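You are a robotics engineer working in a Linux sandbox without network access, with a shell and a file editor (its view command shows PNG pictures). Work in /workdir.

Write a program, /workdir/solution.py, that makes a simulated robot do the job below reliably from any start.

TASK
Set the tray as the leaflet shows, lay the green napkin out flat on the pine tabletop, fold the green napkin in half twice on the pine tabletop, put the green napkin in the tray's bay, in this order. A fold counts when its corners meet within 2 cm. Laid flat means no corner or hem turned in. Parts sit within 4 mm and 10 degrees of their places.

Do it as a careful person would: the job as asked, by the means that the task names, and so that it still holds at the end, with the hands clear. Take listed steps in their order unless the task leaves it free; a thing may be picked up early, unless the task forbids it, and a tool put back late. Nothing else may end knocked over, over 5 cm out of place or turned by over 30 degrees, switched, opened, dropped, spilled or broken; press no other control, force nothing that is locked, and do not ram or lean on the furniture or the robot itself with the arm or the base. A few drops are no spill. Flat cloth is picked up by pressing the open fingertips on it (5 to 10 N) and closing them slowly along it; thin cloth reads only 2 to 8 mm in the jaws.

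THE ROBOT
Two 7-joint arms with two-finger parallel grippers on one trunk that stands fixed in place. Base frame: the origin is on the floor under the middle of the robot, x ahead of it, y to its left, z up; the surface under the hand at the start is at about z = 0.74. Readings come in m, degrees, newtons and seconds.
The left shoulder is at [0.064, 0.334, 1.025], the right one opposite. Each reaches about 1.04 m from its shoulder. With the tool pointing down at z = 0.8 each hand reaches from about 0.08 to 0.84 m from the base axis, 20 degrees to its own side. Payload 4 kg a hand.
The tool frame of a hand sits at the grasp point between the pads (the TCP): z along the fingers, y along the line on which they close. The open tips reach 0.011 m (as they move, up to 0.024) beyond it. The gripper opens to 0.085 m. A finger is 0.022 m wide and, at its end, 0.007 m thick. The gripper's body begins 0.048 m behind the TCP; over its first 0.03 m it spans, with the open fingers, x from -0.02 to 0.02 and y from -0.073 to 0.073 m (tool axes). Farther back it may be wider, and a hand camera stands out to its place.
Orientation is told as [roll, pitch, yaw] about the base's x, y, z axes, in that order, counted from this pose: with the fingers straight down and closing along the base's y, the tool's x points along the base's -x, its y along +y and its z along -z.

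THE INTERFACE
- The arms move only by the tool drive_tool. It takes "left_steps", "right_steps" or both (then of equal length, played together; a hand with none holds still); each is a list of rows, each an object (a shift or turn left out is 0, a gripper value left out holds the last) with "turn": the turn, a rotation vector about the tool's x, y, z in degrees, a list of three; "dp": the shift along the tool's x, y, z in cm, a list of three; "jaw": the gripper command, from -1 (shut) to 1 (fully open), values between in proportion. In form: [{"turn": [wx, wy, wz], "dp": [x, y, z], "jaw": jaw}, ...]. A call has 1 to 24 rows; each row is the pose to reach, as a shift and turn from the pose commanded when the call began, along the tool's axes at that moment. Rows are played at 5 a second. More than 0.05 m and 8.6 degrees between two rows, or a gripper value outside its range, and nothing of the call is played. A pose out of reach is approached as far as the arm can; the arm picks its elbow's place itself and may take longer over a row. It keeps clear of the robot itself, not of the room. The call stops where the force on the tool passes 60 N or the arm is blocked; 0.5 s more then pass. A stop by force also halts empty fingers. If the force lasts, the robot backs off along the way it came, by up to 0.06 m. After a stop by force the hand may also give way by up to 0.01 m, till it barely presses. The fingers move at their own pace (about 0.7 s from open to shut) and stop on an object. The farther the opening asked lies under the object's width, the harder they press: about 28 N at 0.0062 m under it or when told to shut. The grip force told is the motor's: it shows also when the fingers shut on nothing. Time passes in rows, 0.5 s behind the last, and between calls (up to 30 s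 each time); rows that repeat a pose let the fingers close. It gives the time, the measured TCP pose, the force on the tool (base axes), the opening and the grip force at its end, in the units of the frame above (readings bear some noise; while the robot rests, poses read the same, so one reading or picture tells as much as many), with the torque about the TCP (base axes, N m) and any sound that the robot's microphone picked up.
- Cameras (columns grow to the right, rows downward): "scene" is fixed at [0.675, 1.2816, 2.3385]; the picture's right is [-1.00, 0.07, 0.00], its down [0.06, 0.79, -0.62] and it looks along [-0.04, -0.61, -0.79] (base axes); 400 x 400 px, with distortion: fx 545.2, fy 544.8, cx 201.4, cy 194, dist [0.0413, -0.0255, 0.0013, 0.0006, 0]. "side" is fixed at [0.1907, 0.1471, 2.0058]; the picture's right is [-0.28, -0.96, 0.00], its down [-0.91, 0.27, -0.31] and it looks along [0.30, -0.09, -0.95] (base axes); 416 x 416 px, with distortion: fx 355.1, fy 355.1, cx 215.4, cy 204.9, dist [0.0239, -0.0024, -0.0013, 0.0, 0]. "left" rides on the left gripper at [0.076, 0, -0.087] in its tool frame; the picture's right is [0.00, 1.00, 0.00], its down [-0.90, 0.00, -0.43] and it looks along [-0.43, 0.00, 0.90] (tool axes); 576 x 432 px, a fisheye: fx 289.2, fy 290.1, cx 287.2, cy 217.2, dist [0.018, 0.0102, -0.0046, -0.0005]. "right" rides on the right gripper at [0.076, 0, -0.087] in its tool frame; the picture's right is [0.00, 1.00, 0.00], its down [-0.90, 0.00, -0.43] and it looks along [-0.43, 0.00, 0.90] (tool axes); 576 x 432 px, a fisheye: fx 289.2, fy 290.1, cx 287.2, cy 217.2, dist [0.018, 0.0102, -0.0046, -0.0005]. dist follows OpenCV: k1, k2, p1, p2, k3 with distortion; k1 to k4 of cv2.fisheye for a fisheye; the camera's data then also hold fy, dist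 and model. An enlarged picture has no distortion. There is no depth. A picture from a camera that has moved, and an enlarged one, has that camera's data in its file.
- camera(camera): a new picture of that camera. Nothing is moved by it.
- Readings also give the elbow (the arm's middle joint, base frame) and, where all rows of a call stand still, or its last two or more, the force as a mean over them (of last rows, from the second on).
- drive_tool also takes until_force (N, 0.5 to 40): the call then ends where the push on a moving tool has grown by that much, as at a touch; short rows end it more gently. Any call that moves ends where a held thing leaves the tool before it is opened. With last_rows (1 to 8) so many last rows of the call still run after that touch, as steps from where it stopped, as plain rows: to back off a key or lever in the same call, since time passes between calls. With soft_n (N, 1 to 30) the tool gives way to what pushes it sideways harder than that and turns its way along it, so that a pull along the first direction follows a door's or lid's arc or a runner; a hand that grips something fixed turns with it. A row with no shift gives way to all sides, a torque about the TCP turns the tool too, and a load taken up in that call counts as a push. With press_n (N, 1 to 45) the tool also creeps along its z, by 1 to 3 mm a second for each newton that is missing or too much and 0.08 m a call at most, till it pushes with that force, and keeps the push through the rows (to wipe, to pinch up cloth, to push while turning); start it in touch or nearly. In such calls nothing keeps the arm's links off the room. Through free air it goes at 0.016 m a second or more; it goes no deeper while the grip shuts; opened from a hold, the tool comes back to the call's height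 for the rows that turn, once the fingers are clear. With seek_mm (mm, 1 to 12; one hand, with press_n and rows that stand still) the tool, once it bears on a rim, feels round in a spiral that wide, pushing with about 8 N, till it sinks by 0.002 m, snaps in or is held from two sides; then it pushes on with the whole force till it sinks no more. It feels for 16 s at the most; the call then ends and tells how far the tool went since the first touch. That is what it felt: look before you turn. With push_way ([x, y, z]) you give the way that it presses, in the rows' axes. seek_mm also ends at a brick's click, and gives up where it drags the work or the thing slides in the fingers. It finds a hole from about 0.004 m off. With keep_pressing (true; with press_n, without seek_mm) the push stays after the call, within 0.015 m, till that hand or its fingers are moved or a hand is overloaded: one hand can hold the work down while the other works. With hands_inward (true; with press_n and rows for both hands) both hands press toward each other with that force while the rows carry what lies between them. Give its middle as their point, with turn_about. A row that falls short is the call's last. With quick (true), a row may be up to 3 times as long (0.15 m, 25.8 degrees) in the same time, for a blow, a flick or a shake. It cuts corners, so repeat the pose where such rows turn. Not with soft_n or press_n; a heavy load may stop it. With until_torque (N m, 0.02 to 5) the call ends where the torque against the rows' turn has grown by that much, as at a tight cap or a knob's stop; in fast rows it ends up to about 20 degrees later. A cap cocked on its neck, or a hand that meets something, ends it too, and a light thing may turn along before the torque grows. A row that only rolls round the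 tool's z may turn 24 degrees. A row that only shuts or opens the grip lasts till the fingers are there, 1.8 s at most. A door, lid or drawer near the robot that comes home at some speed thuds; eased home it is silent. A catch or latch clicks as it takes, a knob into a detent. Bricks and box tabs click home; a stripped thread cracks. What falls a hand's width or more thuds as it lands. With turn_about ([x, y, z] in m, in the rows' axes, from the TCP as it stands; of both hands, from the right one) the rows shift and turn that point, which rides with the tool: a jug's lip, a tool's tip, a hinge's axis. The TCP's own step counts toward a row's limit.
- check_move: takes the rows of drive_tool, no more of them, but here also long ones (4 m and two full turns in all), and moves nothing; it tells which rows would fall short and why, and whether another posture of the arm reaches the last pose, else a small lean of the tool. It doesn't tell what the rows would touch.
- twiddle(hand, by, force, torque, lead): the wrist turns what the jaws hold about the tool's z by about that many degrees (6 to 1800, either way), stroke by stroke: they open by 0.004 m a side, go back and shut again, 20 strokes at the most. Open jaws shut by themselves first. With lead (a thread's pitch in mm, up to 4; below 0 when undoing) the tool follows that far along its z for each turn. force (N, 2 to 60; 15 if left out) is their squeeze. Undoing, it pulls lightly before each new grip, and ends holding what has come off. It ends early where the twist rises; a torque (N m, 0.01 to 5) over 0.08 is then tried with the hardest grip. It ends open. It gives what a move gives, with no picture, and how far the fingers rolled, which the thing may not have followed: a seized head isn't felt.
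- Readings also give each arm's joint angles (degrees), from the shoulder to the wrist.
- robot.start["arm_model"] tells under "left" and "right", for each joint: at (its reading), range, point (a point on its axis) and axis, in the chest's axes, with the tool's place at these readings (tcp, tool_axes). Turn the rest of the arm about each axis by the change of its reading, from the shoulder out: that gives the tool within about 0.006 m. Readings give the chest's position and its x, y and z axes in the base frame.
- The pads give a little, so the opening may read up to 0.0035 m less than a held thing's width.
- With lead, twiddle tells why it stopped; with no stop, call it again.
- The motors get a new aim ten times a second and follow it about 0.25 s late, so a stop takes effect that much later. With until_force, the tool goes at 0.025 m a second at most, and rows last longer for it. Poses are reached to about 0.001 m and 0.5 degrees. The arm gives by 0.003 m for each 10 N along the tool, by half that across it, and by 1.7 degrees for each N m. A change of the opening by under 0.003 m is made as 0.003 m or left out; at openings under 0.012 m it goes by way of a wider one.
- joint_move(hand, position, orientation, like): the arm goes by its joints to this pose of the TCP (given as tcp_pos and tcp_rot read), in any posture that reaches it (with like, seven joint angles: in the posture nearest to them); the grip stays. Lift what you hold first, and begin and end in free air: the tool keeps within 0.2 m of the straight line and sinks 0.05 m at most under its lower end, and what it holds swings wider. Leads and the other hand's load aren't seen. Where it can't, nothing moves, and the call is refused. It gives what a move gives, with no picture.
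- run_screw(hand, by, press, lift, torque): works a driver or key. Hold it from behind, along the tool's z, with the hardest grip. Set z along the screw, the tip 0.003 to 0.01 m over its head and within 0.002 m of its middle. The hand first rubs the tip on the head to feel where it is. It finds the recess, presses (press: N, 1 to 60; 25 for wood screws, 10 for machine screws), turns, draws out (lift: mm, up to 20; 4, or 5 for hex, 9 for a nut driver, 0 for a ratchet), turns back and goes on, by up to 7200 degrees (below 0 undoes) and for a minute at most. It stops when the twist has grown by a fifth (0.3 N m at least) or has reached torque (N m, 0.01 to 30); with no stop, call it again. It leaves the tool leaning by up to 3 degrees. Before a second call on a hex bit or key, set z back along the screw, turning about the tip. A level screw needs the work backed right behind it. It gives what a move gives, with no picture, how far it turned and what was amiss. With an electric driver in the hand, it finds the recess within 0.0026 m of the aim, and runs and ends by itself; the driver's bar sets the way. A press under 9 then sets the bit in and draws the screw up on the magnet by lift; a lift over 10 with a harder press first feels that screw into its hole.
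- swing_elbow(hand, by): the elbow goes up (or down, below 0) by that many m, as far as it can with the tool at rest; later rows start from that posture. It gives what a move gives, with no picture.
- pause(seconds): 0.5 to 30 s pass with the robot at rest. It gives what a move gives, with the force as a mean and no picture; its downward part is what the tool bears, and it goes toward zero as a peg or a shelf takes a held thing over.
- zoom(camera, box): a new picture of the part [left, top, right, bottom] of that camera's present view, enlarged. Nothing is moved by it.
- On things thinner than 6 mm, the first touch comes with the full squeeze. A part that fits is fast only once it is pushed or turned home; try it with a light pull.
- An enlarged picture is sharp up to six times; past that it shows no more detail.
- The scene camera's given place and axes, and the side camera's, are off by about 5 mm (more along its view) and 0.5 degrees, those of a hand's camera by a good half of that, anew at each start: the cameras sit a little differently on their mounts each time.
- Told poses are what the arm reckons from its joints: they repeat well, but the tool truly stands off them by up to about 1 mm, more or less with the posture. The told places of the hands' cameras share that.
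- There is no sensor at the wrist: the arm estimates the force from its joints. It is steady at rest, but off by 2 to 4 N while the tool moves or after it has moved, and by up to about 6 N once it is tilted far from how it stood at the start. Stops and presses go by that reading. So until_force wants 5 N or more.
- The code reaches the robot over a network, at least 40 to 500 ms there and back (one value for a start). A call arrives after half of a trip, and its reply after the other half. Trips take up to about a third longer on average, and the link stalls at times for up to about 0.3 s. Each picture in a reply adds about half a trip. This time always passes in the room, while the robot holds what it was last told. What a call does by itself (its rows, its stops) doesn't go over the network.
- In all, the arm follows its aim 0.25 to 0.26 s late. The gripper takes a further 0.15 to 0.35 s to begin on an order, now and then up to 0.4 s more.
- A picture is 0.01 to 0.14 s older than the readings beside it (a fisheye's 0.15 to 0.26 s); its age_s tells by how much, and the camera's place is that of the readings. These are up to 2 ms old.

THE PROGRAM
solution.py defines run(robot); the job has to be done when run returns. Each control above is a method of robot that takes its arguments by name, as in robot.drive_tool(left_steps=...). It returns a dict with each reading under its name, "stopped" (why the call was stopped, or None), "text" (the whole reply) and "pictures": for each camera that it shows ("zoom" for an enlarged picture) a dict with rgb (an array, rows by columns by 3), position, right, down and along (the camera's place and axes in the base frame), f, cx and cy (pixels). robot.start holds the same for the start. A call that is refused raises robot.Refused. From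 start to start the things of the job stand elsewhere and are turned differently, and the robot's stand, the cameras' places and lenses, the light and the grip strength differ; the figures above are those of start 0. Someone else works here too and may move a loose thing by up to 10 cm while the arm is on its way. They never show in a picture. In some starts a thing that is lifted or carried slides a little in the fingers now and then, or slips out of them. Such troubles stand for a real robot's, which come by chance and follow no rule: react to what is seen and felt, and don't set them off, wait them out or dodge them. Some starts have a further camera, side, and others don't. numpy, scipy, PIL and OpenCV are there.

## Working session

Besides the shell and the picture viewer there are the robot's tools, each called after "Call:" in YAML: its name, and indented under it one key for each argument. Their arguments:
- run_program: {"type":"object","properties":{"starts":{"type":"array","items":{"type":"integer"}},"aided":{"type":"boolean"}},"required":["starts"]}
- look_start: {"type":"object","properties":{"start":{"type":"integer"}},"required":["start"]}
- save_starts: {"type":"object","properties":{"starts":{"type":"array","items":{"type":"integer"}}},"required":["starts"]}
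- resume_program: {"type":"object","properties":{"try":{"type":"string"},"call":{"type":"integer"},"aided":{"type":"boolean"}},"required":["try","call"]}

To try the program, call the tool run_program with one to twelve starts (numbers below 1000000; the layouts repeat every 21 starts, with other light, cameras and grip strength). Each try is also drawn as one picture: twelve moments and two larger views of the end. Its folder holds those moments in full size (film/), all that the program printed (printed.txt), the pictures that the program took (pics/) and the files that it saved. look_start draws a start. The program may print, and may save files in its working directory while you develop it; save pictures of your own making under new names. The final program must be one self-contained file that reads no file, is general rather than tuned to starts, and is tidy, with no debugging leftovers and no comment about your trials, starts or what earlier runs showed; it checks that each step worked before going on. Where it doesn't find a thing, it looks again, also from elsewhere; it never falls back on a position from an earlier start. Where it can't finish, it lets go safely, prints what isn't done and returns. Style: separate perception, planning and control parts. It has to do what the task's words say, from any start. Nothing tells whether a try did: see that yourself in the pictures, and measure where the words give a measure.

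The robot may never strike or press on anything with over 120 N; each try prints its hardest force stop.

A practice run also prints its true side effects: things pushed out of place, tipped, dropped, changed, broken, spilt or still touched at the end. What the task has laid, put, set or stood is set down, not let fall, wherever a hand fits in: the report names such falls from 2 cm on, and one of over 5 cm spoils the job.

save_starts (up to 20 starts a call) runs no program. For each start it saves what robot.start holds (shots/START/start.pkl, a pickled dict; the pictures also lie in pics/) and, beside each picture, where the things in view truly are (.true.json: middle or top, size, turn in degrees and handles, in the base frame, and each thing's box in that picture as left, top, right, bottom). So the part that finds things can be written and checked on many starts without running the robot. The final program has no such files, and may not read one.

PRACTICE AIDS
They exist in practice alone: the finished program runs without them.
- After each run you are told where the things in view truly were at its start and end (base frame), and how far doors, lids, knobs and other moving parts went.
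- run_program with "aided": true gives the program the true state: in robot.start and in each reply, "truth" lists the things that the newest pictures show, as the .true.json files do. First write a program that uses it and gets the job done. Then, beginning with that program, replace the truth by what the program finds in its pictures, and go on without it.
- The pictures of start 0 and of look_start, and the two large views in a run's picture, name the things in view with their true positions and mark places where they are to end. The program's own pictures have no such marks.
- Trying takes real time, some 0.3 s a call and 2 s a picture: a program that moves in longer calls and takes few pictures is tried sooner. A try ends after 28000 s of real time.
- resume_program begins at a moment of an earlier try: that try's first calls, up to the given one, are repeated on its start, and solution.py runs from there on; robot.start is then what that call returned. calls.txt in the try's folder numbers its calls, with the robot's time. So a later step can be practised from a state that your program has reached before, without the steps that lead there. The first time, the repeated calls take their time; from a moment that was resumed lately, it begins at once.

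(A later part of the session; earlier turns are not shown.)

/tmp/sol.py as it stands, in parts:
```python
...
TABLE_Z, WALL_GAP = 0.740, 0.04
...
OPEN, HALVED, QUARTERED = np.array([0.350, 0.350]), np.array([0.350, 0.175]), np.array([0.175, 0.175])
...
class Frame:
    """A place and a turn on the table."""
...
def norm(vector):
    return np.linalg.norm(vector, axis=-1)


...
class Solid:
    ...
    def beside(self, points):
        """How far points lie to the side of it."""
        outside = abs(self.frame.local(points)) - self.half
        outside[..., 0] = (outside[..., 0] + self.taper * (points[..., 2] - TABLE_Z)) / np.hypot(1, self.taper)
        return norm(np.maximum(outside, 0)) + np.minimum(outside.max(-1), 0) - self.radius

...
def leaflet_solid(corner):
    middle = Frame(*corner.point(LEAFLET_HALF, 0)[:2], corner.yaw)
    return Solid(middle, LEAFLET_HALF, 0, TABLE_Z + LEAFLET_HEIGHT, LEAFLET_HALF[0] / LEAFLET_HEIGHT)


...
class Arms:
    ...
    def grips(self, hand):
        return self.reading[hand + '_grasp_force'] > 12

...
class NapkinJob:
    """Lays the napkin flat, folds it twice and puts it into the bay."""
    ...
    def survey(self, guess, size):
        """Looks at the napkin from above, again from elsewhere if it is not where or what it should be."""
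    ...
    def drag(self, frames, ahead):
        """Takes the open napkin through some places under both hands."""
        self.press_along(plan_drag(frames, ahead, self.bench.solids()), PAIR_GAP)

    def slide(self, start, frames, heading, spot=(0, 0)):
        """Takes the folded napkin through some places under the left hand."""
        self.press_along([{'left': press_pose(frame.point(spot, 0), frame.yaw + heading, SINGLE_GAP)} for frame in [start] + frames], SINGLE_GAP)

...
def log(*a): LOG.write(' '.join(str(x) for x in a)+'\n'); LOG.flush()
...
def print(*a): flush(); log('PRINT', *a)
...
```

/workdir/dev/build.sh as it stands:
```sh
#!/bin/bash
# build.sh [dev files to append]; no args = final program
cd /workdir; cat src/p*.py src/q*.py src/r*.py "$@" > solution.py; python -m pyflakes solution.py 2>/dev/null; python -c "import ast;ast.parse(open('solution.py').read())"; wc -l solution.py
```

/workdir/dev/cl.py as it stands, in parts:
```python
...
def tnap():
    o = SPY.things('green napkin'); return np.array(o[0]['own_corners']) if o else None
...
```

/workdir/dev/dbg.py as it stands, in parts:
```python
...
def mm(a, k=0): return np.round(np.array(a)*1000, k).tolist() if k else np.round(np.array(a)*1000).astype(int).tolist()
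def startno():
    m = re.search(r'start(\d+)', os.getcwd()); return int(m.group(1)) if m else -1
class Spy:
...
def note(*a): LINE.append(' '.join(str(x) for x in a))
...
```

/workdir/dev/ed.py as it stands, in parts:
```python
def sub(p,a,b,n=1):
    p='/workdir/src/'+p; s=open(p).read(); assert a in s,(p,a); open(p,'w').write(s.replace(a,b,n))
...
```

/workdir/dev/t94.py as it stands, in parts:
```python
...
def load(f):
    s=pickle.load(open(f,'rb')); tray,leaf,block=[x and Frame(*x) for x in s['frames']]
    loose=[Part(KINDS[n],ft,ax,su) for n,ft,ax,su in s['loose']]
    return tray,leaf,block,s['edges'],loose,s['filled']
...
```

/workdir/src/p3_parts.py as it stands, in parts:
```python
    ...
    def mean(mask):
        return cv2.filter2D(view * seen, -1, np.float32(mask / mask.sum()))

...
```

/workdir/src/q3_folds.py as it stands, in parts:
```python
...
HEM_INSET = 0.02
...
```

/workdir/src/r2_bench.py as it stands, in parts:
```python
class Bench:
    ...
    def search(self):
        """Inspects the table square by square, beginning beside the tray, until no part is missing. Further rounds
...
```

```bash
cd /workdir; diff <(sed -n '/^PAIR_GAP/,/^def straight_wrist/p' runs/049_start2231/solution.py) <(sed -n '/^PAIR_GAP/,/^def straight_wrist/p' src/q3_folds.py); diff <(sed -n '/def take_hem/,/def check_fold/p' runs/049_start2231/solution.py) <(sed -n '/def take_hem/,/def check_fold/p' src/r4_napkin.py); cat src/q1_poses.py
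```

```text
44,45c44,45
<     """How far apart the hands hold the open napkin's hem, so that it is drawn straight even if it lay in ripples."""
<     return max(grips['left'][1] - grips['right'][1], OPEN[1] - 2 * HEM_INSET + 0.002) + 0.006
---
>     """How far apart the hands hold the open napkin's hem: straight even if it lay in ripples, but not so taut that it slides."""
>     return max(grips['left'][1] - grips['right'][1] + 0.002, OPEN[1] - 2 * HEM_INSET)
50c50
<     side, slant = SIDE[hand], (56 if near_edge < 0.29 else 50)
---
>     side, slant = SIDE[hand], (60 if near_edge < 0.29 else 50)
79,81c79,81
< def first_landing(targets, spacing, near_edge):
<     """Where the hands let go of the first fold, given where their grips belong. The hem falls forward as it is
<     released, and the napkin, which is not quite square, is left its slant."""
---
> def first_landing(targets, y, spacing, near_edge):
>     """Where the hands, whose middle is at y, let go of the first fold, given where their grips belong. The hem falls forward
>     as it is released. If the napkin lies out of square, that is shared between an offset and a slant of the hem."""
83c83,84
<     return hem_poses(np.r_[middle[:2] + [-0.021, 0.005], TABLE_Z + 0.013], spacing, near_edge, skew=skew + 0.005)
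---
>     share = -0.38 * (middle[1] - y + skew)
>     return hem_poses(np.r_[middle[:2] + [-0.016, share], TABLE_Z + 0.013], spacing, near_edge, skew=skew + share)
86c87
< def second_landing(targets, spacing, near_edge):
---
> def second_landing(targets, _, spacing, near_edge):
88c89,95
<     return hem_poses(np.r_[targets['left'][:2] + [-0.021, 0.003 - spacing / 2], TABLE_Z + 0.017], spacing, near_edge)
---
>     return hem_poses(np.r_[targets['left'][:2] + [-0.016, 0.006 - spacing / 2], TABLE_Z + 0.017], spacing, near_edge)
> 
> 
> def way_off_hem(q, sweep):
>     """Poses that draw the open fingers off the hem. On the way they swing ahead from the wrist, to lay it over if it stays standing."""
>     swung = q + [sweep, 0, 0, 0, -np.degrees(sweep / HAND_LENGTH), 0]
>     return [shifted(at, -back * tool_axes(at)[:, 2]) for at, back in ((q, 0.008), (swung, 0.010), (swung, 0.036))]
10c10
<         self.corners = {hand: self.close_look(hand, corner, -1, 0.015) for hand, corner in expected.items()}
---
>         self.corners = {hand: self.close_look(hand, corner, -1, 0.022) for hand, corner in expected.items()}
13a14
>             arms.raise_elbow('right', 0.15)
35c36
<         the way. They come straight down at the end, or the upper layer would push the lower one along."""
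---
>         the way. They come down steeply at the end, or the upper layer would push the lower one along."""
37c38,39
<         arc = fold_arc((grips['left'][1] + grips['right'][1]) / 2, spacing, self.edge)
---
>         y = (grips['left'][1] + grips['right'][1]) / 2
>         arc = fold_arc(y, spacing, self.edge)
44,47c46,49
<         goals = landing(targets, spacing, self.edge)
<         for rise in (0.015, 0):
<             self.arms.move({hand: shifted(q, rise * UP) for hand, q in goals.items()}, 0.0, step=0.01, hold=1)
<         self.release(0.018)
---
>         goals = landing(targets, y, spacing, self.edge)
>         for offset in ([-0.004, 0, 0.015], np.zeros(3)):
>             self.arms.move({hand: shifted(q, offset) for hand, q in goals.items()}, 0.0, step=0.01, hold=1)
>         self.release(0.018, 0.025)
58,59c60,61
<     def release(self, gap):
<         """Opens the fingers a little and draws them off the hem."""
---
>     def release(self, gap, sweep=0.0):
>         """Opens the fingers a little and takes them off the hem."""
62c64
<         arms.move({hand: shifted(arms.pose(hand), -0.036 * tool_axes(arms.pose(hand))[:, 2]) for hand in HANDS}, gap, step=0.012)
---
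>         arms.move({hand: way_off_hem(arms.pose(hand), sweep) for hand in HANDS}, gap, step=0.008)


# ======================================================================================================
# Planning
# ======================================================================================================
# A pose is [x, y, z, heading, lean x, lean y]: the TCP, the direction of the camera's side of the hand, and
# how far the wrist leans from upright toward +x and +y.

def pose(point, heading=0.0, lean=(0.0, 0.0)):
    return np.r_[point, heading, lean[:2]].astype(float)


REST = {'left': pose([0.46, 0.38, 1.05]), 'right': pose([0.46, -0.30, 1.05])}


def shifted(q, offset):
    return q + np.r_[offset, 0, 0, 0]


def tool_axes(q):
    lean = Rot.from_rotvec([-q[5], q[4], 0], degrees=True)
    return (lean * Rot.from_euler('z', q[3], degrees=True)).as_matrix() * [1, -1, -1]


def pose_of(point, axes, near_heading):
    back = -axes[:, 2]
    lean = unit(bearing(back)) * np.degrees(np.arctan2(norm(back[:2]), back[2]))
    heading = bearing(Rot.from_rotvec([lean[1], -lean[0], 0], degrees=True).apply(axes[:, 0]))
    return pose(point, near_heading + wrap(heading - near_heading), lean)


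def tips_at(point, heading, lean=(0.0, 0.0), gap=0.0, inset=0.0):
    """The pose that has the point between the fingers, inset behind their tips."""
    q = pose(point, heading, lean)
    return shifted(q, -tool_axes(q)[:, 2] * (tip_length(gap) - inset))


def posture(hand, q):
    """Joint angles for a pose with the elbow straight up, and the wrist's distance from the shoulder."""
    axes = tool_axes(q)
    wrist = q[:3] - HAND_LENGTH * axes[:, 2] - SHOULDER[hand]
    span = norm(wrist)
    d = np.clip(span, 0.15, UPPER_ARM + FOREARM - 1e-4)
    azimuth = bearing(wrist)
    rise = np.arccos((UPPER_ARM ** 2 + d ** 2 - FOREARM ** 2) / (2 * UPPER_ARM * d))
    shoulder = np.degrees(np.arctan2(norm(wrist[:2]), wrist[2]) - rise)
    elbow = np.degrees(np.arccos((d ** 2 - UPPER_ARM ** 2 - FOREARM ** 2) / (2 * UPPER_ARM * FOREARM)))
    forearm = Rot.from_euler('ZY', [azimuth, shoulder + elbow], degrees=True).as_matrix()
    relative = forearm.T @ axes
    swivel, bend = bearing(relative[:, 2]), np.degrees(np.arccos(np.clip(relative[2, 2], -1, 1)))
    if abs(swivel) > 90:
        swivel, bend = wrap(swivel + 180), -bend
    roll = bearing((Rot.from_euler('ZY', [swivel, bend], degrees=True).as_matrix().T @ relative)[:, 0])
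    plain_roll = azimuth - q[3]
    roll = plain_roll + wrap(roll + 180 - plain_roll)
    side = 1 if hand == 'left' else -1
    return np.array([-side * azimuth, shoulder, 0, elbow, side * swivel, bend, side * roll]), span


def arm_strain(hand, q):
    """0 for a comfortable pose; 1 and more for one that the arm should not be sent to."""
    joints, span = posture(hand, q)
    return max(0, (span - 0.66) / 0.058, (0.33 - span) / 0.06, (abs(joints[5]) - 95) / 17, (28 - joints[5]) / 16,
               (abs(joints[6]) - 110) / 45, -joints[1] / 18)


def elbow_of(hand, q):
    """Where the elbow is when it stands straight up."""
    joints = posture(hand, q)[0]
    return SHOULDER[hand] + UPPER_ARM * Rot.from_euler('ZY', [joints[0] * (-1 if hand == 'left' else 1), joints[1]], degrees=True).apply(UP)


def smooth_paths(starts, goals, step, hold):
    """Rows that take the hands together through their way points, starting and ending gently."""
    ways = {hand: np.vstack([starts[hand], goal]) for hand, goal in goals.items()}
    legs = [np.diff(way, axis=0) for way in ways.values()]
    lengths = np.max([np.maximum(norm(leg[:, :3]) / step, norm(leg[:, 3:]) / 8) for leg in legs], axis=0)
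    knots = np.r_[0, np.cumsum(lengths + 1e-6)]
    count = int(np.ceil(knots[-1]))
    speed = np.r_[0.5, np.ones(count), 0.5] if count > 2 else np.ones(count)
    stations = np.r_[np.cumsum(speed) / speed.sum(), np.ones(hold)] * knots[-1]
    return {hand: np.array([np.interp(stations, knots, column) for column in way.T]).T for hand, way in ways.items()}


def in_open_view(local):
    """Whether points, given in a hand camera's axes, show in its picture clear of the open fingers."""
    flat = local[..., :2]
    u, v = np.moveaxis(flat / (norm(flat)[..., None] + 1e-9) * np.arctan2(norm(flat), local[..., 2])[..., None], -1, 0)
    return (np.hypot(u, v) < 0.95) & (v > -0.70) & ((v < 0.10) | ((abs(u) < 0.27) & (v < 0.52)))


def view_pose(hand, points, height, heading, clearance=None):
    """A reachable pose whose camera, that high over the points, sees them from as nearly above as it can."""
    points = np.atleast_2d(points)
    middle = points.mean(0)
    home = bearing(SHOULDER[hand] - middle)
    best, least = None, np.inf
    for back in (0, 0.03, 0.06, 0.10, 0.15, 0.20, 0.26):
        eye = middle + back * unit(home) + height * UP
        for pitch in (0, -12, -24):
            for lean in (0, 10, 20, 30, 40, -15):
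                q = pose(eye, heading, pitch * unit(heading) + lean * unit(home))
                axes = tool_axes(q)
                q[:3] -= axes @ CAMERA_SEAT
                local = (points - eye) @ axes @ CAMERA_AXES
                off_centre = norm(local.mean(0)[:2] / local.mean(0)[2] - [0, -0.2])
                cost = 20 * (1 - in_open_view(local).mean()) + 6 * back / height + 2 * off_centre + norm(q[4:]) / 100
                if cost >= least:
                    continue
                strain = arm_strain(hand, q)
                if strain < 1 and cost + strain / 2 < least and (clearance is None or clearance(q) > 0.02):
                    best, least = q, cost + strain / 2
    return best
```

```bash
cd /workdir/dev; cat > t102.py <<'E'
import glob,re,sys,numpy as np
from itertools import product
D={}
for g in sys.argv[1:]:
  for d in sorted(glob.glob('/workdir/runs/'+g+'_*')):
    t=open(d+'/log.txt').read()
    m1=re.search(r'ERR1 (\[.*?\]) (\[.*?\])',t); m2=re.search(r'ERR2 (\d+) (\[\[.*?\]\])',t); m3=re.search(r'END (\d+) (\[\[.*?\]\])',t)
    if not (m1 and m2) or int(m2[1])>40: continue
    F=np.array(eval(m2[2]),float)[:,:2]
    E=np.array(eval(m3[2]),float)[:,:2] if m3 else np.full((4,2),np.nan)
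    E=np.c_[E[:,1],-E[:,0]]
    D.setdefault(g,[]).append((d[-4:],F,E))
def feats(F):
    u,l=F[0]-F[3],F[1]-F[2]
    top=np.array([max(F[0,0],F[3,0]),max(F[0,1],F[3,1])]); low=np.array([max(F[1,0],F[2,0]),max(F[1,1],F[2,1])])
    return np.r_[u,l,top-low]
def build(f):
    u,l,p=f[...,0:2],f[...,2:4],f[...,4:6]
    c2=-np.maximum(l,0); c1=c2+l; c3=p-np.maximum(u,0); c0=c3+u
    return np.stack([c0,c1,c2,c3],-2)
def spread(C): return np.linalg.norm(C[...,:,None,:]-C[...,None,:,:],axis=-1).max((-1,-2))
res=[];mv=[]
for g,L in D.items():
    f=np.array([feats(F) for _,F,_ in L]); print(g,'u',f.mean(0)[:2].round(1),'l',f.mean(0)[2:4].round(1),'p',f.mean(0)[4:].round(1),'sd',f.std(0).round(1))
    m=np.array([(E-E.mean(0))-(F-F.mean(0)) for _,F,E in L]); print('   move',np.nanmean(m,0).round(1).tolist())
    res+=list((f-f.mean(0))*1.05); mv+=[x for x in m if np.isfinite(x).all() and abs(x).max()<12]
res=np.array(res); mv=np.array(mv); print(len(res),res.std(0).round(1)); print(np.corrcoef(res.T).round(2))
rng=np.random.default_rng(0); N=20000
r=res[rng.integers(len(res),size=N)]+rng.normal(0,1,(N,6)); m=mv[rng.integers(len(mv),size=N)]
base=np.mean([feats(F) for _,F,_ in D[sys.argv[-1]]],0)
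out=[]
for dx,a,b,sh in product(range(-4,3),range(-5,4),range(-5,4),(-2,0,2)):
    f=r+base+[-sh,dx+sh*-1,sh,dx+sh,a,b]*np.array([1,1,1,1,1,1]); C=build(f); s=np.maximum(spread(C),spread(C+m))
    out.append(((s>20).mean(),s.mean(),dx,a,b,sh))
out.sort()
for o in out[:8]: print(np.round(o,3))
print([np.round(o,3) for o in out if o[2:]==(0,0,0,0)])
E
python t102.py 048 049 050 051 056
```

```text
048 u [ 7.  12.8] l [-6.8  0.8] p [6.8 3.8] sd [3.1 2.2 1.4 2.3 3.1 3.7]
   move [[0.6, -2.9], [0.7, -0.2], [0.0, 1.8], [-1.3, 1.3]]
049 u [4.7 9.3] l [-6.9 -5.9] p [-2.3  2.8] sd [2.7 4.3 1.  2.8 2.7 1.9]
   move [[1.0, -2.9], [2.9, -1.1], [-0.9, 2.9], [-3.0, 1.1]]
050 u [6.4 6.3] l [-9.8 -4.8] p [-3.3  2.4] sd [4.4 4.5 4.4 4.6 2.2 2.7]
   move [[1.0, -2.3], [2.6, -0.4], [-1.0, 3.4], [-2.6, -0.6]]
051 u [1.5 5.2] l [-7.2 -6.6] p [-0.5  0.3] sd [2.  4.4 2.6 4.1 2.1 3.3]
   move [[1.5, -2.6], [2.5, -1.6], [-1.6, 3.3], [-2.5, 1.0]]
056 u [ 4.6 10.3] l [-8.4 -2.2] p [1.9 3.6] sd [5.1 2.7 2.6 5.2 4.2 4.1]
   move [[1.0, -3.0], [1.9, 0.8], [-1.2, 2.5], [-1.7, -0.2]]
54 [3.8 3.8 2.8 4.2 3.2 3.5]
[[ 1.   -0.38 -0.45  0.41  0.25 -0.12]
 [-0.38  1.    0.33 -0.3   0.18  0.28]
 [-0.45  0.33  1.   -0.38 -0.05  0.27]
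 [ 0.41 -0.3  -0.38  1.    0.39 -0.59]
 [ 0.25  0.18 -0.05  0.39  1.   -0.27]
 [-0.12  0.28  0.27 -0.59 -0.27  1.  ]]
[ 0.033 12.993 -1.    -3.     1.     2.   ]
[ 0.034 13.078 -1.    -4.     1.     2.   ]
[ 0.034 12.904 -1.    -2.     0.     2.   ]
[ 0.034 13.046 -1.    -2.     1.     2.   ]
[ 0.034 12.975 -2.    -3.     0.     2.   ]
[ 0.035 12.875 -1.    -3.     0.     2.   ]
[ 0.035 13.166  0.    -3.     2.     2.   ]
[ 0.035 13.261  0.    -4.     2.     2.   ]
[array([ 0.111, 15.695,  0.   ,  0.   ,  0.   ,  0.   ])]
```

```bash
cd /workdir/dev; sed -i 's/f=r+base+\[-sh,dx+sh\*-1,sh,dx+sh,a,b\]\*np.array(\[1,1,1,1,1,1\])/f=r+base+[sh,dx-sh,-sh,dx+sh,a,b]/; s/range(-4,3),range(-5,4),range(-5,4),(-2,0,2)/range(-4,2),range(-5,2),range(-2,4),(-2,-1,0,1,2)/' t102.py; python t102.py 048 049 050 051 056 | tail -9;  python t102.py 048 049 050 056 051 | tail -9
```

```text
[ 0.076 15.103 -1.    -3.     0.     1.   ]
[ 0.078 15.374  0.    -3.     1.     2.   ]
[ 0.078 15.125 -2.    -3.    -1.     1.   ]
[ 0.078 15.175  0.    -3.     1.     1.   ]
[ 0.078 15.315 -1.    -3.     0.     2.   ]
[ 0.079 15.156 -1.    -4.     0.     1.   ]
[ 0.079 15.143 -1.    -3.    -1.     1.   ]
[ 0.079 15.363  0.    -3.     0.     2.   ]
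[array([ 0.111, 15.695,  0.   ,  0.   ,  0.   ,  0.   ])]
[ 0.05  14.133  1.    -2.     2.     2.   ]
[ 0.05  14.067  1.    -2.     1.     2.   ]
[ 0.052 14.107  1.    -1.     1.     2.   ]
[ 0.052 14.189  1.    -3.     2.     2.   ]
[ 0.053 14.204  1.    -1.     2.     2.   ]
[ 0.054 14.154  1.    -3.     1.     2.   ]
[ 0.056 14.118  1.    -1.     0.     2.   ]
[ 0.056 14.114  1.    -2.     0.     2.   ]
[array([ 0.086, 14.594,  0.   ,  0.   ,  0.   ,  0.   ])]
```

```bash
cd /workdir/dev; cat >> t102.py <<'E'
print('flipped')
for base in ([-3.5,0,0,0,0,0],[-3.5,2,0,-2,0,0],[-2,2,-2,-2,0,0]):
    out=[]
    for dx,a,b in product(range(-3,4),range(-4,3),range(-2,4)):
        C=build(r+base+[0,dx,0,dx,a,b]); s=np.maximum(spread(C),spread(C+m)); out.append(((s>20).mean(),s.mean(),dx,a,b))
    print(base,np.round(min(out),3))
E
python t102.py 048 049 050 056 051 | tail -4; python - <<'E'
import json,glob,numpy as np
for s in range(21):
    f=glob.glob('/workdir/shots/%d/**/*scene*.true.json'%s,recursive=True)[0]
    T=json.load(open(f)); T=T['things'] if isinstance(T,dict) and 'things' in T else T
    o=[o for o in T if o['name']=='green napkin'][0]; C=np.array(o['own_corners'])[:,:2]
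    tr=[o for o in T if o['name']=='guest tray'][0]; lf=[o for o in T if 'leaflet' in o['name']][0]
    d=np.linalg.norm(C[0]-C[2])-np.linalg.norm(C[1]-C[3])
    key=[k for k in ('middle','top') if k in tr][0]
    t=np.array(tr[key])[:2]; l=np.array(lf.get('middle',lf.get('top')))[:2]
    print(s,'diag diff',round(d*1000,1),'sides',[round(1000*np.linalg.norm(C[k]-C[(k+1)%4])) for k in range(4)],'centre-tray',((C.mean(0)-t)*1000).round(),'yaw',round(np.degrees(np.arctan2(*(C[3]+C[2]-C[0]-C[1])[::-1]))),'tray',t,'leaf',((l-t)*1000).round(),lf.get('yaw',lf.get('turn')))
E
```

```text
flipped
[-3.5, 0, 0, 0, 0, 0] [9.0000e-03 1.1184e+01 2.0000e+00 2.0000e+00 3.0000e+00]
[-3.5, 2, 0, -2, 0, 0] [ 0.022 11.362  2.     2.     3.   ]
[-2, 2, -2, -2, 0, 0] [ 0.017 11.151  2.     1.     3.   ]Traceback (most recent call last):
  File "<stdin>", line 6, in <module>
IndexError: list index out of range
```

```bash
cd /workdir/dev; python - <<'E'
import json,glob,numpy as np
for s in range(21):
    objs={}
    for f in sorted(glob.glob('/workdir/shots/%d/**/*.true.json'%s,recursive=True)):
        T=json.load(open(f)); T=T['things'] if isinstance(T,dict) and 'things' in T else T
        for o in T: objs.setdefault(o['name'],o)
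    try:
        o=objs['green napkin']; C=np.array(o['own_corners'])[:,:2]
        tr=objs['guest tray']; lf=objs['tray leaflet']
    except KeyError as e: print(s,'no',e); continue
    d=np.linalg.norm(C[0]-C[2])-np.linalg.norm(C[1]-C[3])
    t=np.array(tr.get('middle',tr.get('top')))[:2]; l=np.array(lf.get('middle',lf.get('top')))[:2]
    print(s,'diag diff',round(d*1000,1),'sides',[round(1000*np.linalg.norm(C[k]-C[(k+1)%4])) for k in range(4)],'centre-tray',((C.mean(0)-t)*1000).round(),'yaw',round(np.degrees(np.arctan2(*(C[3]+C[2]-C[0]-C[1])[::-1]))),'tray',t,'leaf',((l-t)*1000).round())
print(lf)
E
cat ../src/r2_bench.py; grep -h "lay_flat" ../runs/056_*/log.txt
```

```text
0 no 'tray leaflet'


class Bench:
    """Takes the cameras to where they see things, and keeps what they have shown of the table."""

    def __init__(self, arms):
        self.arms = arms
        self.tray = self.leaflet = self.card_block = self.near_edge = self.right_edge = None
        self.loose, self.filled, self.stray = [], [], None

    def solids(self, but=None):
        """Everything that the hands have to keep clear of."""
        solids = tray_solids(self.tray)
        solids += [solid_of(part) for part in self.loose + [place.part(self.tray) for place in self.filled] if part is not but]
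        if self.card_block:
            solids.append(Solid(self.card_block, CARD_BLOCK_HALF, 0, CARD_BLOCK_TOP))
        if self.leaflet:
            solids.append(leaflet_solid(self.leaflet))
        if self.right_edge is not None:
            solids.append(wall_beyond(self.right_edge))
        return solids

    def travel(self, hand, q, gap):
        """Moves an empty hand round what stands in its way."""
        for goal in route(hand, self.arms.pose(hand), q, hand_points(gap), self.solids()):
            for stage in np.linspace(self.arms.pose(hand), goal, self.stages(hand, goal) + 1)[1:]:
                self.mind_elbow(hand)
                self.arms.move({hand: stage}, gap, hold=1)

    def stages(self, hand, goal):
        """In how many stages a hand goes to a goal. The elbow swings aside as the hand turns, so near the wall they are short."""
        roll = abs(posture(hand, goal)[0] - posture(hand, self.arms.pose(hand))[0])[6]
        return 1 + int(0.003 * roll / max(0.06, self.elbow_room(elbow_of(hand, goal))))

    def elbow_room(self, elbow):
        return np.inf if self.right_edge is None else elbow[1] - ELBOW_ROOM - self.right_edge + WALL_GAP

    def mind_elbow(self, hand):
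        self.arms.raise_elbow(hand, 0.02 if self.elbow_room(self.arms.reading[hand + '_elbow']) < 0.075 else 0.07)

    def view(self, hand, points, height, heading=0):
        outline, solids = hand_points(FULL_GAP), self.solids()
        for rise, turn in product((0, 0.05, 0.12), (0, -45, 45)):
            q = view_pose(hand, points, height + rise, heading + turn, lambda q: clearance(hand, q, outline, solids))
            if q is not None:
                return self.travel(hand, q, FULL_GAP)
        raise Trouble(f'the {hand} hand cannot get a view of {np.mean(points, axis=0).round(2)}')

    def park(self, hand):
        self.travel(hand, REST[hand], FULL_GAP)

    def get_bearings(self):
        """Finds the tray, the leaflet and the table's edges, and corrects the seats of both cameras on the tray."""
        for hand in HANDS:
            self.arms.reseat(hand, REST[hand])
        pictures = [self.locate_tray()]
        beside = self.tray.point((0, -TRAY_HALF[1] - 0.14), TABLE_Z)
        for offset in ((-0.08, 0), (0.18, 0), (0.10, -0.05), (-0.15, -0.05)):
            self.view('right', square(beside + np.r_[offset, 0], 0.14), 0.39)
            pictures.append(self.arms.look('right'))
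            self.leaflet = find_leaflet(pictures[-1], self.tray) if offset[0] > 0 else self.leaflet
            edges = self._edges(pictures, beside)
            if self.leaflet and edges:
                break
        else:
            raise Trouble("the leaflet or the table's edges were not found")
        self.near_edge, self.right_edge = edges
        self.correct_camera('right', pictures, [(0.19, 0), (0.28, -70)])
        self.near_edge, self.right_edge = self._edges(pictures, beside) or edges
        self.view('left', square(self.tray.point((0, 0.15), TABLE_Z), 0.2), 0.40)
        self.correct_camera('left', [self.arms.look('left')], [(0.18, -20)])

    def correct_camera(self, hand, pictures, views):
        """Adds close pictures of the tray, from some heights and headings, to those at hand and calibrates on them all."""
        points = self.tray.point((0.115, 0), TRAY_TOP) + box((0.075, 0.125), [0])
        for rise in (0, 0.03, 0.06):
            close = []
            for height, heading in views:
                self.view(hand, points, height + rise, heading)
                close.append(self.arms.zoom(hand, points))
            tray, support = calibrate(pictures + close, self.tray, movable=hand == 'right')
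            if support > 0.4:
                self.tray = tray
                return self.park(hand)
        raise Trouble(f"the {hand} camera's pictures of the tray do not agree")

    def locate_tray(self):
        """Looks over the table from above until the tray shows; returns that picture."""
        for x, y in ((0.45, -0.25), (0.55, -0.10), (0.35, -0.10), (0.50, -0.40)):
            self.arms.move({'right': pose([x, y, 1.15], 0, (-15, 0))}, hold=1)
            picture = self.arms.look('right')
            tray = find_tray(picture)
            if tray:
                self.tray = tray
                return picture
        raise Trouble('the tray was not found')

    def check_tray(self, picture, spot):
        """Takes the tray's place anew from a close picture of a spot on it; tells whether it showed where it was thought to be."""
        tray, support = refit_tray(picture, self.tray, spot)
        if support > 0.25:
            self.tray = tray
        return support > 0.25

    def inspect(self, centre, half, height, heading=0):
        """Looks at a level square; notes and returns the parts that stand there. A kind that has strayed is also looked
        for in the tray and on its side."""
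        points = square(centre, half + 0.02, 0.06)
        self.view('right', points, height, heading)
        picture = self.arms.zoom('right', points)
        found = [part for part in spot_all(picture, centre, half)
                 if self._possible(part) and (abs(self.tray.local(part.foot)) > TRAY_HALF + 0.012).any()]
        if self.stray:
            seated = [place.part(self.tray) for place in self.filled if (place.kind, self.stray) != (CUP, CANDLE)]
            for spot in (spot_in_tray, spot_toppled):
                for part in spot(picture, self.stray, centre, half, self.tray):
                    if apart(part, seated + found) and self._possible(part):
                        found.append(part)
        self.loose = found + [part for part in self.loose if apart(part, found)]
        self.card_block = next((Frame(*part.foot[:2], part.yaw) for part in found if abs(part.foot[2] - CARD_FOOT) < 0.001), self.card_block)
        return found

    def missing(self):
        """The kinds of those parts that are neither set nor known to stand anywhere."""
        return set(Counter(place.kind for place in LEAFLET_STEPS[len(self.filled):]) - Counter(part.kind for part in self.loose))

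    def search(self):
        """Inspects the table square by square, beginning beside the tray, until no part is missing. Further rounds
        look from other places and closer."""
        for xs, ys, height, heading in (((0.12, 0.30, 0.48), (0.17, 0.41), 0.37, 0),
                                        ((0.09, 0.21, 0.39, 0.53), (0.11, 0.29, 0.47, 0.65), 0.32, 0),
                                        ((0.09, 0.24, 0.39, 0.54), (0.09, 0.24, 0.39), 0.24, -45)):
            for y, x in product(ys, xs):
                if not self.missing():
                    return
                with suppress(Trouble):
                    self.inspect(np.array([self.near_edge + x, self.right_edge + y, TABLE_Z]), height * 0.38, height, heading)

    def _possible(self, part):
        """Whether a find can be a part, rather than a print on the leaflet or something beyond the table."""
        return leaflet_solid(self.leaflet).beside(part.middle) > 0.005 and (part.middle[:2] > (self.near_edge, self.right_edge)).all()

    @staticmethod
    def _edges(pictures, origin):
        near, right = table_edge(pictures, origin, 180, 0.13), table_edge(pictures, origin, -90, 0.2)
        return near and right and (origin[0] - near, origin[1] - right)
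lay_flat k48 | S [173, 268] 7.5 [351, 350] rag 14 ov [22, -20] | S [209, 349] 1.8 [348, 348] rag 14 ov [-16, -37] t488 n215
lay_flat k48 | S [160, 286] 19.8 [349, 347] rag 44 ov [63, -50] | S [209, 348] 0.5 [348, 349] rag 17 ov [-19, -33] t405 n216
lay_flat k56 | S [205, 246] 12.2 [349, 350] rag 11 ov [13, -65] | S [200, 347] -5.2 [330, 345] rag 23 ov [-39, -14] | S [186, 348] -1.2 [337, 344] rag 19 ov [-10, -10] | S [203, 353] -2.0 [342, 342] rag 19 ov [-26, -21] t485 n255
lay_flat k52 | S [208, 246] -23.0 [351, 349] rag 15 ov [-104, 24] | S [212, 349] 0.5 [347, 348] rag 12 ov [-26, -35] t428 n228
lay_flat k49 | S [186, 394] -16.5 [351, 350] rag 15 ov [-59, 29] | S [213, 402] -2.0 [350, 349] rag 14 ov [-34, -26] t469 n221
lay_flat k49 | S [211, 159] -1.0 [352, 349] rag 12 ov [-27, -28] | S [183, 296] -1.5 [348, 349] rag 13 ov [-3, -1] | S [206, 300] 0.0 [350, 349] rag 10 ov [-22, -27] t436 n225
lay_flat k49 | S [203, 182] -7.8 [350, 347] rag 15 ov [-41, -3] | S [184, 348] -0.5 [345, 347] rag 13 ov [-1, -7] | S [208, 350] 0.2 [346, 347] rag 12 ov [-24, -29] t425 n228
lay_flat k48 | S [185, 275] -16.8 [351, 350] rag 19 ov [-57, 28] | S [213, 349] -1.2 [348, 348] rag 12 ov [-32, -31] t431 n204
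lay_flat k53 | S [233, 320] -3.5 [350, 350] rag 14 ov [-57, -43] | S [186, 349] -0.8 [351, 350] rag 16 ov [1, -6] | S [205, 351] -0.8 [351, 349] rag 14 ov [-19, -24] t550 n238
lay_flat k48 | S [216, 231] -13.5 [353, 352] rag 17 ov [-72, -2] | S [183, 351] 1.0 [347, 348] rag 12 ov [3, -7] | S [206, 350] 0.2 [349, 348] rag 13 ov [-19, -28] t400 n218
lay_flat k48 | S [169, 292] 10.0 [351, 349] rag 21 ov [22, -23] | S [211, 347] 1.2 [343, 349] rag 16 ov [-22, -42] t441 n207
lay_flat k56 | S [200, 317] 16.8 [349, 348] rag 9 ov [26, -78] | S [218, 348] 3.2 [349, 348] rag 18 ov [-20, -53] | S [185, 349] 0.5 [349, 348] rag 15 ov [4, -9] | S [208, 350] 0.2 [347, 347] rag 15 ov [-20, -30] t493 n272Traceback (most recent call last):
  File "<stdin>", line 12, in <module>
IndexError: too many indices for array: array is 0-dimensional, but 1 were indexed
```

```bash
cd /workdir; cat dev/dbg.py; cat dev/notray.py; cat src/r9_run.py; grep -n "def leaflet_solid" -A8 src/*.py; grep -n "class Solid" -A25 src/*.py; grep -n "LEAFLET_HALF\|^OPEN\|^HALVED" src/p0_head.py
```

```text
# ---------------- development harness ----------------
import pickle, os, re, traceback, time
np.set_printoptions(precision=4, suppress=True, linewidth=200, legacy='1.25')
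LOG = open('log.txt', 'a')
def log(*a): LOG.write(' '.join(str(x) for x in a)+'\n'); LOG.flush()
def mm(a, k=0): return np.round(np.array(a)*1000, k).tolist() if k else np.round(np.array(a)*1000).astype(int).tolist()
def startno():
    m = re.search(r'start(\d+)', os.getcwd()); return int(m.group(1)) if m else -1
class Spy:
    def __init__(s, robot): s.r = robot; s.tag = ''; s.truth = robot.start.get('truth', []); s.start = robot.start; s.Refused = robot.Refused; s.last = robot.start; s.f = open('rec.pk', 'wb'); s.n = 0; s.k = -1; s.arms = None; s.ymin = 0
    def __getattr__(s, name):
        def call(**kw):
            s.n += 1
            try: r = getattr(s.r, name)(**kw)
            except s.Refused as e: log('  REFUSED', s.n, s.tag, name, str(e)[:150]); raise
            if name in ('camera', 'zoom'):
                s.truth = r.get('truth', []); pic = dict(next(iter(r['pictures'].values()))); pic['rgb'] = cv2.imencode('.png', pic['rgb'])[1]; s.k += 1
                pickle.dump(dict(tag=s.tag, cam=kw['camera'], pic=pic, truth=s.truth, n=s.n, st={k: v for k, v in s.last.items() if k not in ('pictures', 'truth')},
                                 mount={h: (c.mount.copy(), c.table_tint) for h, c in s.arms.camera.items()}), s.f); s.f.flush()
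            else:
                s.last = r
                if r.get('stopped') and not kw.get('until_force') and not kw.get('press_n'): log('  stop', s.n, s.tag, r['stopped'][:70], *([np.round(r[h+'_joint angles']) for h in HANDS]+[r[h+'_elbow'] for h in HANDS]+[r[h+'_tcp_pos'] for h in HANDS] if 'held' not in r['stopped'] else []))
                s.ymin = min(s.ymin, r['right_elbow'][1])
                if name == 'swing_elbow': note('E%d' % (1000*norm(r[kw['hand']+'_elbow']-elbow_of(kw['hand'], s.arms.pose(kw['hand'])))))
            return r
        return call
    def things(s, name): return [o for o in s.truth if o['name'] == name]
def short(k): return k.name.split()[-2][:4]+k.name.split()[-1][:3]
def hook(cls, name, after=None, before=None, tag=None):
    f = getattr(cls, name)
    def g(self, *a, **k):
        old = SPY.tag
        if tag: SPY.tag = tag(self, *a) if callable(tag) else tag
        b = before(self, *a) if before else None
        r = f(self, *a, **k)
        if after:
            try: after(self, r, b, *a)
            except Exception: log('hook', name, traceback.format_exc()[-200:])
        SPY.tag = old
        return r
    setattr(cls, name, g)
def tdiff(part):
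    os_ = SPY.things(part.kind.name)
    if not os_: return None
    o = min(os_, key=lambda o: norm(np.array(o['centre'][:2])-part.foot[:2]))
    return mm(part.middle-o['centre'] if part.toppled else part.foot-np.r_[o['centre'][:2], o['foot_top_z'][0]])+([round(wrap(part.yaw-o['yaw']-90))] if part.kind is CARD or part.kind.grooves else [])+(['tilt', o['tilt']] if o['tilt'] > 2 else [])
LINE = []
def note(*a): LINE.append(' '.join(str(x) for x in a))
def flush(): log(*LINE); LINE.clear()
tj = lambda t: (lambda s, *a: t+' '+short(s.place.kind))
hook(Bench, 'get_bearings', lambda s, r, b: log('start', startno(), 'tray', mm([s.tray.x, s.tray.y]), round(s.tray.yaw, 1), 'leaf', mm(s.tray.local([s.leaflet.x, s.leaflet.y])), 'edges', mm([s.near_edge-s.tray.x, s.right_edge-s.tray.y]), *[mm(c.mount) for c in s.arms.camera.values()]), tag='cal')
hook(Bench, 'search', lambda s, r, b: SPY.k > b and note('search%d' % (SPY.k-b), ','.join(short(p.kind)[:5]+'%d' % (p.support*10) for p in s.loose)), lambda s: SPY.k, tag='search')
hook(Bench, 'check_tray', lambda s, r, b, p, sp: note('T', mm(s.tray.point((.13, 0), 0)-b.point((.13, 0), 0), 1)[:2], round(s.tray.yaw, 1)) if r else note('NOTRAY'), lambda s, p, sp: s.tray)
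hook(TrayJob, 'fill', lambda s, r, b: (note('OK' if r else 'FAIL', 't%d' % SPY.last['time'], 'n%d' % SPY.n), flush()), lambda s: note(short(s.place.kind), 'k%d' % (SPY.k+1)))
hook(TrayJob, 'sight', lambda s, r, b, k: note('look', round(r.support, 2), *(['LYING az%d t%d' % (r.yaw, r.tilt)] if r.toppled else []), tdiff(r)), tag=tj('look'))
hook(TrayJob, 'approach', lambda s, r, b, p: note('g%d/%d/%d' % (s.grasp.heading, s.grasp.pitch, s.grasp.turn), 'top%.1f' % top_signs(r, p) if p.toppled else '' if fit_standing(r, p, .005).support > .55 else 'MOVED'), tag=tj('pre'))
_ps = plan_stand
hook(TrayJob, 'transport', lambda s, r, b, g: abs(s.grasp.pitch)+20 < norm(g[4:]) and note('stand h%d' % g[3], np.round(SPY.last['right_joint angles']).astype(int).tolist(), mm(s.arms.pose('right')[:3]-g[:3])), tag=tj('carry'))
hook(TrayJob, 'fetch', None, lambda s, p: note('FETCH'))
hook(TrayJob, 'pick', lambda s, r, b, p: note('gap', s.arms.gap('right'), '' if r else 'MISS '+s.arms.stopped()[:60]), tag=tj('pick'))
hook(TrayJob, 'aim', lambda s, r, b, l: note('aim', mm(s.carried().foot-b.foot, 1)[:2], round(s.carried().yaw-b.yaw, 1), round(s.held.support, 2), tdiff(s.carried())), lambda s, l: s.carried(), tag=tj('aim'))
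hook(TrayJob, 'touch', lambda s, r, b, *a: note('z%.1f' % (1000*(s.carried().foot[2]-s.place.floor))))
hook(TrayJob, 'verify', lambda s, r, b: note('set', tdiff(s.place.part(s.bench.tray))), tag=tj('set'))
_fs = fit_seated
def fit_seated(picture, place, tray):
    p, ok = _fs(picture, place, tray); note('seen', round(p.support, 2), mm(p.foot-place.part(tray).foot)[:2], round(wrap(p.yaw-tray.yaw))); return p, ok
_ai = Arms.__init__
def _init(self, robot): _ai(self, robot); SPY.arms = self
Arms.__init__ = _init
_run = run
def print(*a): flush(); log('PRINT', *a)
def run(robot):
    global SPY
    SPY = Spy(robot)
    try: _run(SPY)
    except Exception: flush(); log(traceback.format_exc()[-600:])
    log('end t', SPY.last['time'], 'cpu', round(time.process_time()), 'elbow y', SPY.ymin)
def _lost(s):
    if s.held is None: return
    old = SPY.tag; SPY.tag = 'lost'; k = s.place.kind; b = s.carried().foot; O = [s.bench.tray.x, s.bench.tray.y, TABLE_Z]
    T = [o for o in SPY.r.camera(camera='scene').get('truth', []) if o['name'] == k.name]; SPY.n += 1; SPY.tag = old
    note('LOST at', mm(b-O), 'gap', s.arms.gap('right'), [(mm(np.array(o['centre'])-O), o['tilt']) for o in T])
hook(TrayJob, 'recover', None, _lost, tag=tj('lost'))
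_lr = low_route
def low_route(start, goal, outline, held, solids, edges):
    t = time.process_time(); w = _lr(start, goal, outline, held, solids, edges); z = np.array([in_room(held, q).foot[2] for q in w])-TABLE_Z
    note('h%d/%d/%d' % (z[0]*1000, z.mean()*1000, z.max()*1000)); return w
_T = Trouble.__init__
def _ti(s, *a): note('TROUBLE', *a); _T(s, *a)
Trouble.__init__ = _ti
def dump(bench, **k):
    a = bench.arms; kinds = lambda p: (p.kind.name, p.foot, p.axes, p.support)
    fr = lambda f: f and (f.x, f.y, f.yaw)
    pickle.dump(dict(frames=[fr(f) for f in (bench.tray, bench.leaflet, bench.card_block)], edges=(bench.near_edge, bench.right_edge), loose=[kinds(p) for p in bench.loose], filled=len(bench.filled),
                     cams={h: (c.mount, c.table_tint) for h, c in a.camera.items()}, heading=a.heading, **k), open('state_%d.pk' % SPY.n, 'wb'))
hook(TrayJob, 'fill', None, lambda s: dump(s.bench))
TrayJob.run = lambda s: s.bench.filled.extend(LEAFLET_STEPS)


def let_go(arms):
    """Lowers what a hand still holds until it bears, opens the fingers and raises the hands."""
    for hand in HANDS:
        try:
            if arms.grips(hand):
                arms.shift([hand], min(0, TABLE_Z + 0.02 - arms.pose(hand)[2]) * UP, step=0.005, until_force=6)
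                arms.wait([hand], 4, arms.gap(hand) + 0.015)
            arms.shift([hand], max(0, TABLE_Z + 0.16 - arms.pose(hand)[2]) * UP, step=0.02)
        except Trouble as trouble:
            print(f'The {hand} hand could not be taken clear: {trouble}.')


def run(robot):
    arms = Arms(robot)
    bench = Bench(arms)
    napkin = NapkinJob(bench)
    steps = [('finding the things', bench.get_bearings), ('setting the tray', TrayJob(bench).run),
             ('laying the napkin flat', napkin.lay_flat), ('the first fold', napkin.first_fold),
             ('the second fold', napkin.second_fold), ('putting the napkin in the bay', napkin.put_in_bay)]
    for index, (_, step) in enumerate(steps):
        try:
            step()
        except Trouble as trouble:
            let_go(arms)
            print(f'Stopped because {trouble}. Not done: {", ".join(name for name, _ in steps[index:])}.')
            return
src/q2_grasps.py:52:def leaflet_solid(corner):
src/q2_grasps.py-53-    middle = Frame(*corner.point(LEAFLET_HALF, 0)[:2], corner.yaw)
src/q2_grasps.py-54-    return Solid(middle, LEAFLET_HALF, 0, TABLE_Z + LEAFLET_HEIGHT, LEAFLET_HALF[0] / LEAFLET_HEIGHT)
src/q2_grasps.py-55-
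src/q2_grasps.py-56-
src/q2_grasps.py-57-def wall_beyond(right_edge):
src/q2_grasps.py-58-    return Solid(Frame(0, right_edge - WALL_GAP - 1, 0), (2, 1), 0, 2)
src/q2_grasps.py-59-
src/q2_grasps.py-60-
src/q2_grasps.py:10:class Solid:
src/q2_grasps.py-11-    """An upright box with rounded corners. Without sides it is a cylinder, with a taper a wedge."""
src/q2_grasps.py-12-    frame: Frame
src/q2_grasps.py-13-    half: tuple
src/q2_grasps.py-14-    radius: float
src/q2_grasps.py-15-    top: float
src/q2_grasps.py-16-    taper: float = 0.0
src/q2_grasps.py-17-
src/q2_grasps.py-18-    def beside(self, points):
src/q2_grasps.py-19-        """How far points lie to the side of it."""
src/q2_grasps.py-20-        outside = abs(self.frame.local(points)) - self.half
src/q2_grasps.py-21-        outside[..., 0] = (outside[..., 0] + self.taper * (points[..., 2] - TABLE_Z)) / np.hypot(1, self.taper)
src/q2_grasps.py-22-        return norm(np.maximum(outside, 0)) + np.minimum(outside.max(-1), 0) - self.radius
src/q2_grasps.py-23-
src/q2_grasps.py-24-    def distance(self, points):
src/q2_grasps.py-25-        flat, above = self.beside(points), points[..., 2] - self.top
src/q2_grasps.py-26-        return np.hypot(np.maximum(flat, 0), np.maximum(above, 0)) + np.minimum(np.maximum(flat, above), 0)
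src/q2_grasps.py-27-
src/q2_grasps.py-28-
src/q2_grasps.py-29-def tray_solids(tray):
src/q2_grasps.py-30-    """The tray's floor, the block that holds the seats, and the three walls of the bay."""
src/q2_grasps.py-31-    def slab(low, high, top=TRAY_TOP):
src/q2_grasps.py-32-        return Solid(Frame(*tray.point(np.add(low, high) / 2, 0)[:2], tray.yaw), np.subtract(high, low) / 2, 0, top)
src/q2_grasps.py-33-
src/q2_grasps.py-34-    (x, y), (near, right), (far, left) = TRAY_HALF, BAY_CENTRE - BAY_HALF, BAY_CENTRE + BAY_HALF
src/q2_grasps.py-35-    return [slab((-x, -y), (x, y), BAY_Z), slab((far, -y), (x, y)), slab((-x, -y), (near, y)), slab((-x, -y), (x, right)), slab((-x, left), (x, y))]
36:LEAFLET_HALF, LEAFLET_HEIGHT = np.array([0.097, 0.210]), 0.265
38:OPEN, HALVED, QUARTERED = np.array([0.350, 0.350]), np.array([0.350, 0.175]), np.array([0.175, 0.175])
```

```bash
cd /workdir; cp -r src src_v4
cat > dev/x6.py <<'E'

# ---- quarter turn experiment ----
ROLL = [0]
_ga = Spy.__getattr__
def _getattr(s, name):
    f = _ga(s, name)
    if name not in ('camera', 'zoom'): return f
    real = s.r
    class W:
        def __getattr__(w, n):
            def g(**kw):
                r = getattr(real, n)(**kw)
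                for o in r.get('truth', []):
                    if o['name'] == 'green napkin' and 'own_corners' in o: o['own_corners'] = np.roll(np.array(o['own_corners']), ROLL[0], 0).tolist()
                return r
            return g
    def call(**kw):
        s.r = W()
        try: return f(**kw)
        finally: s.r = real
    return call
Spy.__getattr__ = _getattr
_lf = NapkinJob.lay_flat
def _lay(s):
    _lf(s)
    if ROLL[0]: return
    v = startno() % 4; way = 1 if v % 2 == 0 else -1
    now = s.sheet.frame; leaf = leaflet_solid(s.bench.leaflet); x = s.edge + 0.21
    y = next((y for y in np.arange(now.y, s.bench.tray.y + 0.52, 0.01) if leaf.beside(np.array([x, y, TABLE_Z])) > 0.26), s.bench.tray.y + 0.52)
    note('TURN v%d dy' % v, mm(y - now.y), mm(leaf.beside(np.array([x, y, TABLE_Z]))))
    spot = Frame(x, y, 0)
    if v < 2 and y - now.y > 0.02:
        s.drag([now, spot], 0); now = spot
    s.slide(now, [replace(spot, yaw=now.yaw), replace(spot, yaw=90 * way)], -45 * way)
    ROLL[0] = way
    s.survey(spot, OPEN); C = tnap(); note('C', mm(C - C.mean(0) * [1, 1, 0] - [0, 0, TABLE_Z]))
    _lf(s)
NapkinJob.lay_flat = _lay
def taut_spacing(grips):
    return max(grips['left'][1] - grips['right'][1] - 0.004, OPEN[1] - 2 * HEM_INSET - 0.003)
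E
cd dev; python - <<'E'
from ed import *
sub('q3_folds.py','[-0.016, share]','[-0.017, share]')
sub('q3_folds.py','[-0.016, 0.006 - spacing / 2]','[-0.017, 0.0055 - spacing / 2]')
E
cd ..; dev/build.sh dev/dbg.py dev/cl.py dev/notray.py dev/x6.py; cd dev; timeout 500 python mock.py dbg.py cl.py notray.py x6.py 2>&1 | tail -15
```

```text
2196 solution.py
    s.survey(spot, OPEN); C = tnap(); note('C', mm(C - C.mean(0) * [1, 1, 0] - [0, 0, TABLE_Z]))
                                                       ^^^^^^
AttributeError: 'NoneType' object has no attribute 'mean'

end t 30.599999999999998 cpu 1 elbow y -0.249
lay_flat k0 E116 | S [190, 290] 20 [350, 350] rag 0 ov [34, -85] E325 | S [210, 400] 0 [350, 350] rag 0 ov [-35, -35] t16 n17
first_fold k2 E277 | S [161, 400] 0 [350, 350] rag 0 ov [14, 14] cnr -14 cnr -14 E270 F 0 0 hem [2.0, 2.0]  cnr 245 cnr 245 FL dy 0.0 sk 0.0 cy 0.0 cs 0.0 J 53 -20 76 E469 | S [160, 400] 0 [175, 350] rag 0 ov [-73, -73] t58 n52
second_fold k9 E253 | S [210, 350] 0 [350, 175] rag 0 ov [-35, -35] E184 | S [158, 350] 0 [350, 175] rag 0 ov [17, 17] cnr -17 E285 F 0 0 hem [2.0, 2.0]  cnr 245 J 53 -20 76 E363 | S [160, 350] 0 [175, 175] rag 0 ov [-73, -73] t109 n89
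put_in_bay k15 E215 | S [150, 350] 0 [175, 175] rag 0 ov [-62, -62] E72 E169 | S [70, 350] 0 [175, 175] rag 0 ov [17, 17] cnr -17 E296 F 0 0 hem [2.0, 2.0]  J 53 -20 76 E72 t166 n133
end t 166.9 cpu 4 elbow y -0.249
lay_flat k0 E116 | S [190, 240] 20 [350, 350] rag 0 ov [34, -85] E290 | S [210, 350] 0 [350, 350] rag 0 ov [-35, -35] t16 n17
first_fold k2 E233 | S [161, 350] 0 [350, 350] rag 0 ov [14, 14] cnr -14 cnr -14 E270 F 0 0 hem [2.0, 2.0]  cnr 245 cnr 245 FL dy 0.0 sk 0.0 cy 0.0 cs 0.0 J 53 -20 76 E390 | S [160, 350] 0 [175, 350] rag 0 ov [-73, -73] t58 n52
second_fold k9 E228 | S [210, 373] 0 [350, 175] rag 0 ov [-35, -35] E171 | S [158, 373] 0 [350, 175] rag 0 ov [17, 17] cnr -17 E303 F 0 0 hem [2.0, 2.0]  cnr 245 J 53 -20 76 E349 | S [160, 373] 0 [175, 175] rag 0 ov [-73, -73] t109 n89
put_in_bay k15 E196 | S [150, 373] 0 [175, 175] rag 0 ov [-62, -62] E159 | S [70, 373] 0 [175, 175] rag 0 ov [17, 17] cnr -17 E313 F 0 0 hem [2.0, 2.0]  J 53 -20 76 t167 n131
end t 167.50000000000003 cpu 6 elbow y -0.249
```

```bash
cd /workdir; sed -i "s/C = tnap(); note('C',/C = tnap(); C is not None and note('C',/" dev/x6.py; dev/build.sh dev/dbg.py dev/cl.py dev/notray.py dev/x6.py; cd dev; timeout 500 python mock.py dbg.py cl.py notray.py x6.py 2>&1 | grep -c Traceback;  timeout 500 python mock.py dbg.py cl.py notray.py x6.py 2>&1 | grep -m3 TURN | cut -c1-400; tail -5 ../solution.py
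```

```text
2196 solution.py
0
    s.survey(spot, OPEN); C = tnap(); C is not None and note('C', mm(C - C.mean(0) * [1, 1, 0] - [0, 0, TABLE_Z]))
    _lf(s)
NapkinJob.lay_flat = _lay
def taut_spacing(grips):
    return max(grips['left'][1] - grips['right'][1] - 0.004, OPEN[1] - 2 * HEM_INSET - 0.003)
```

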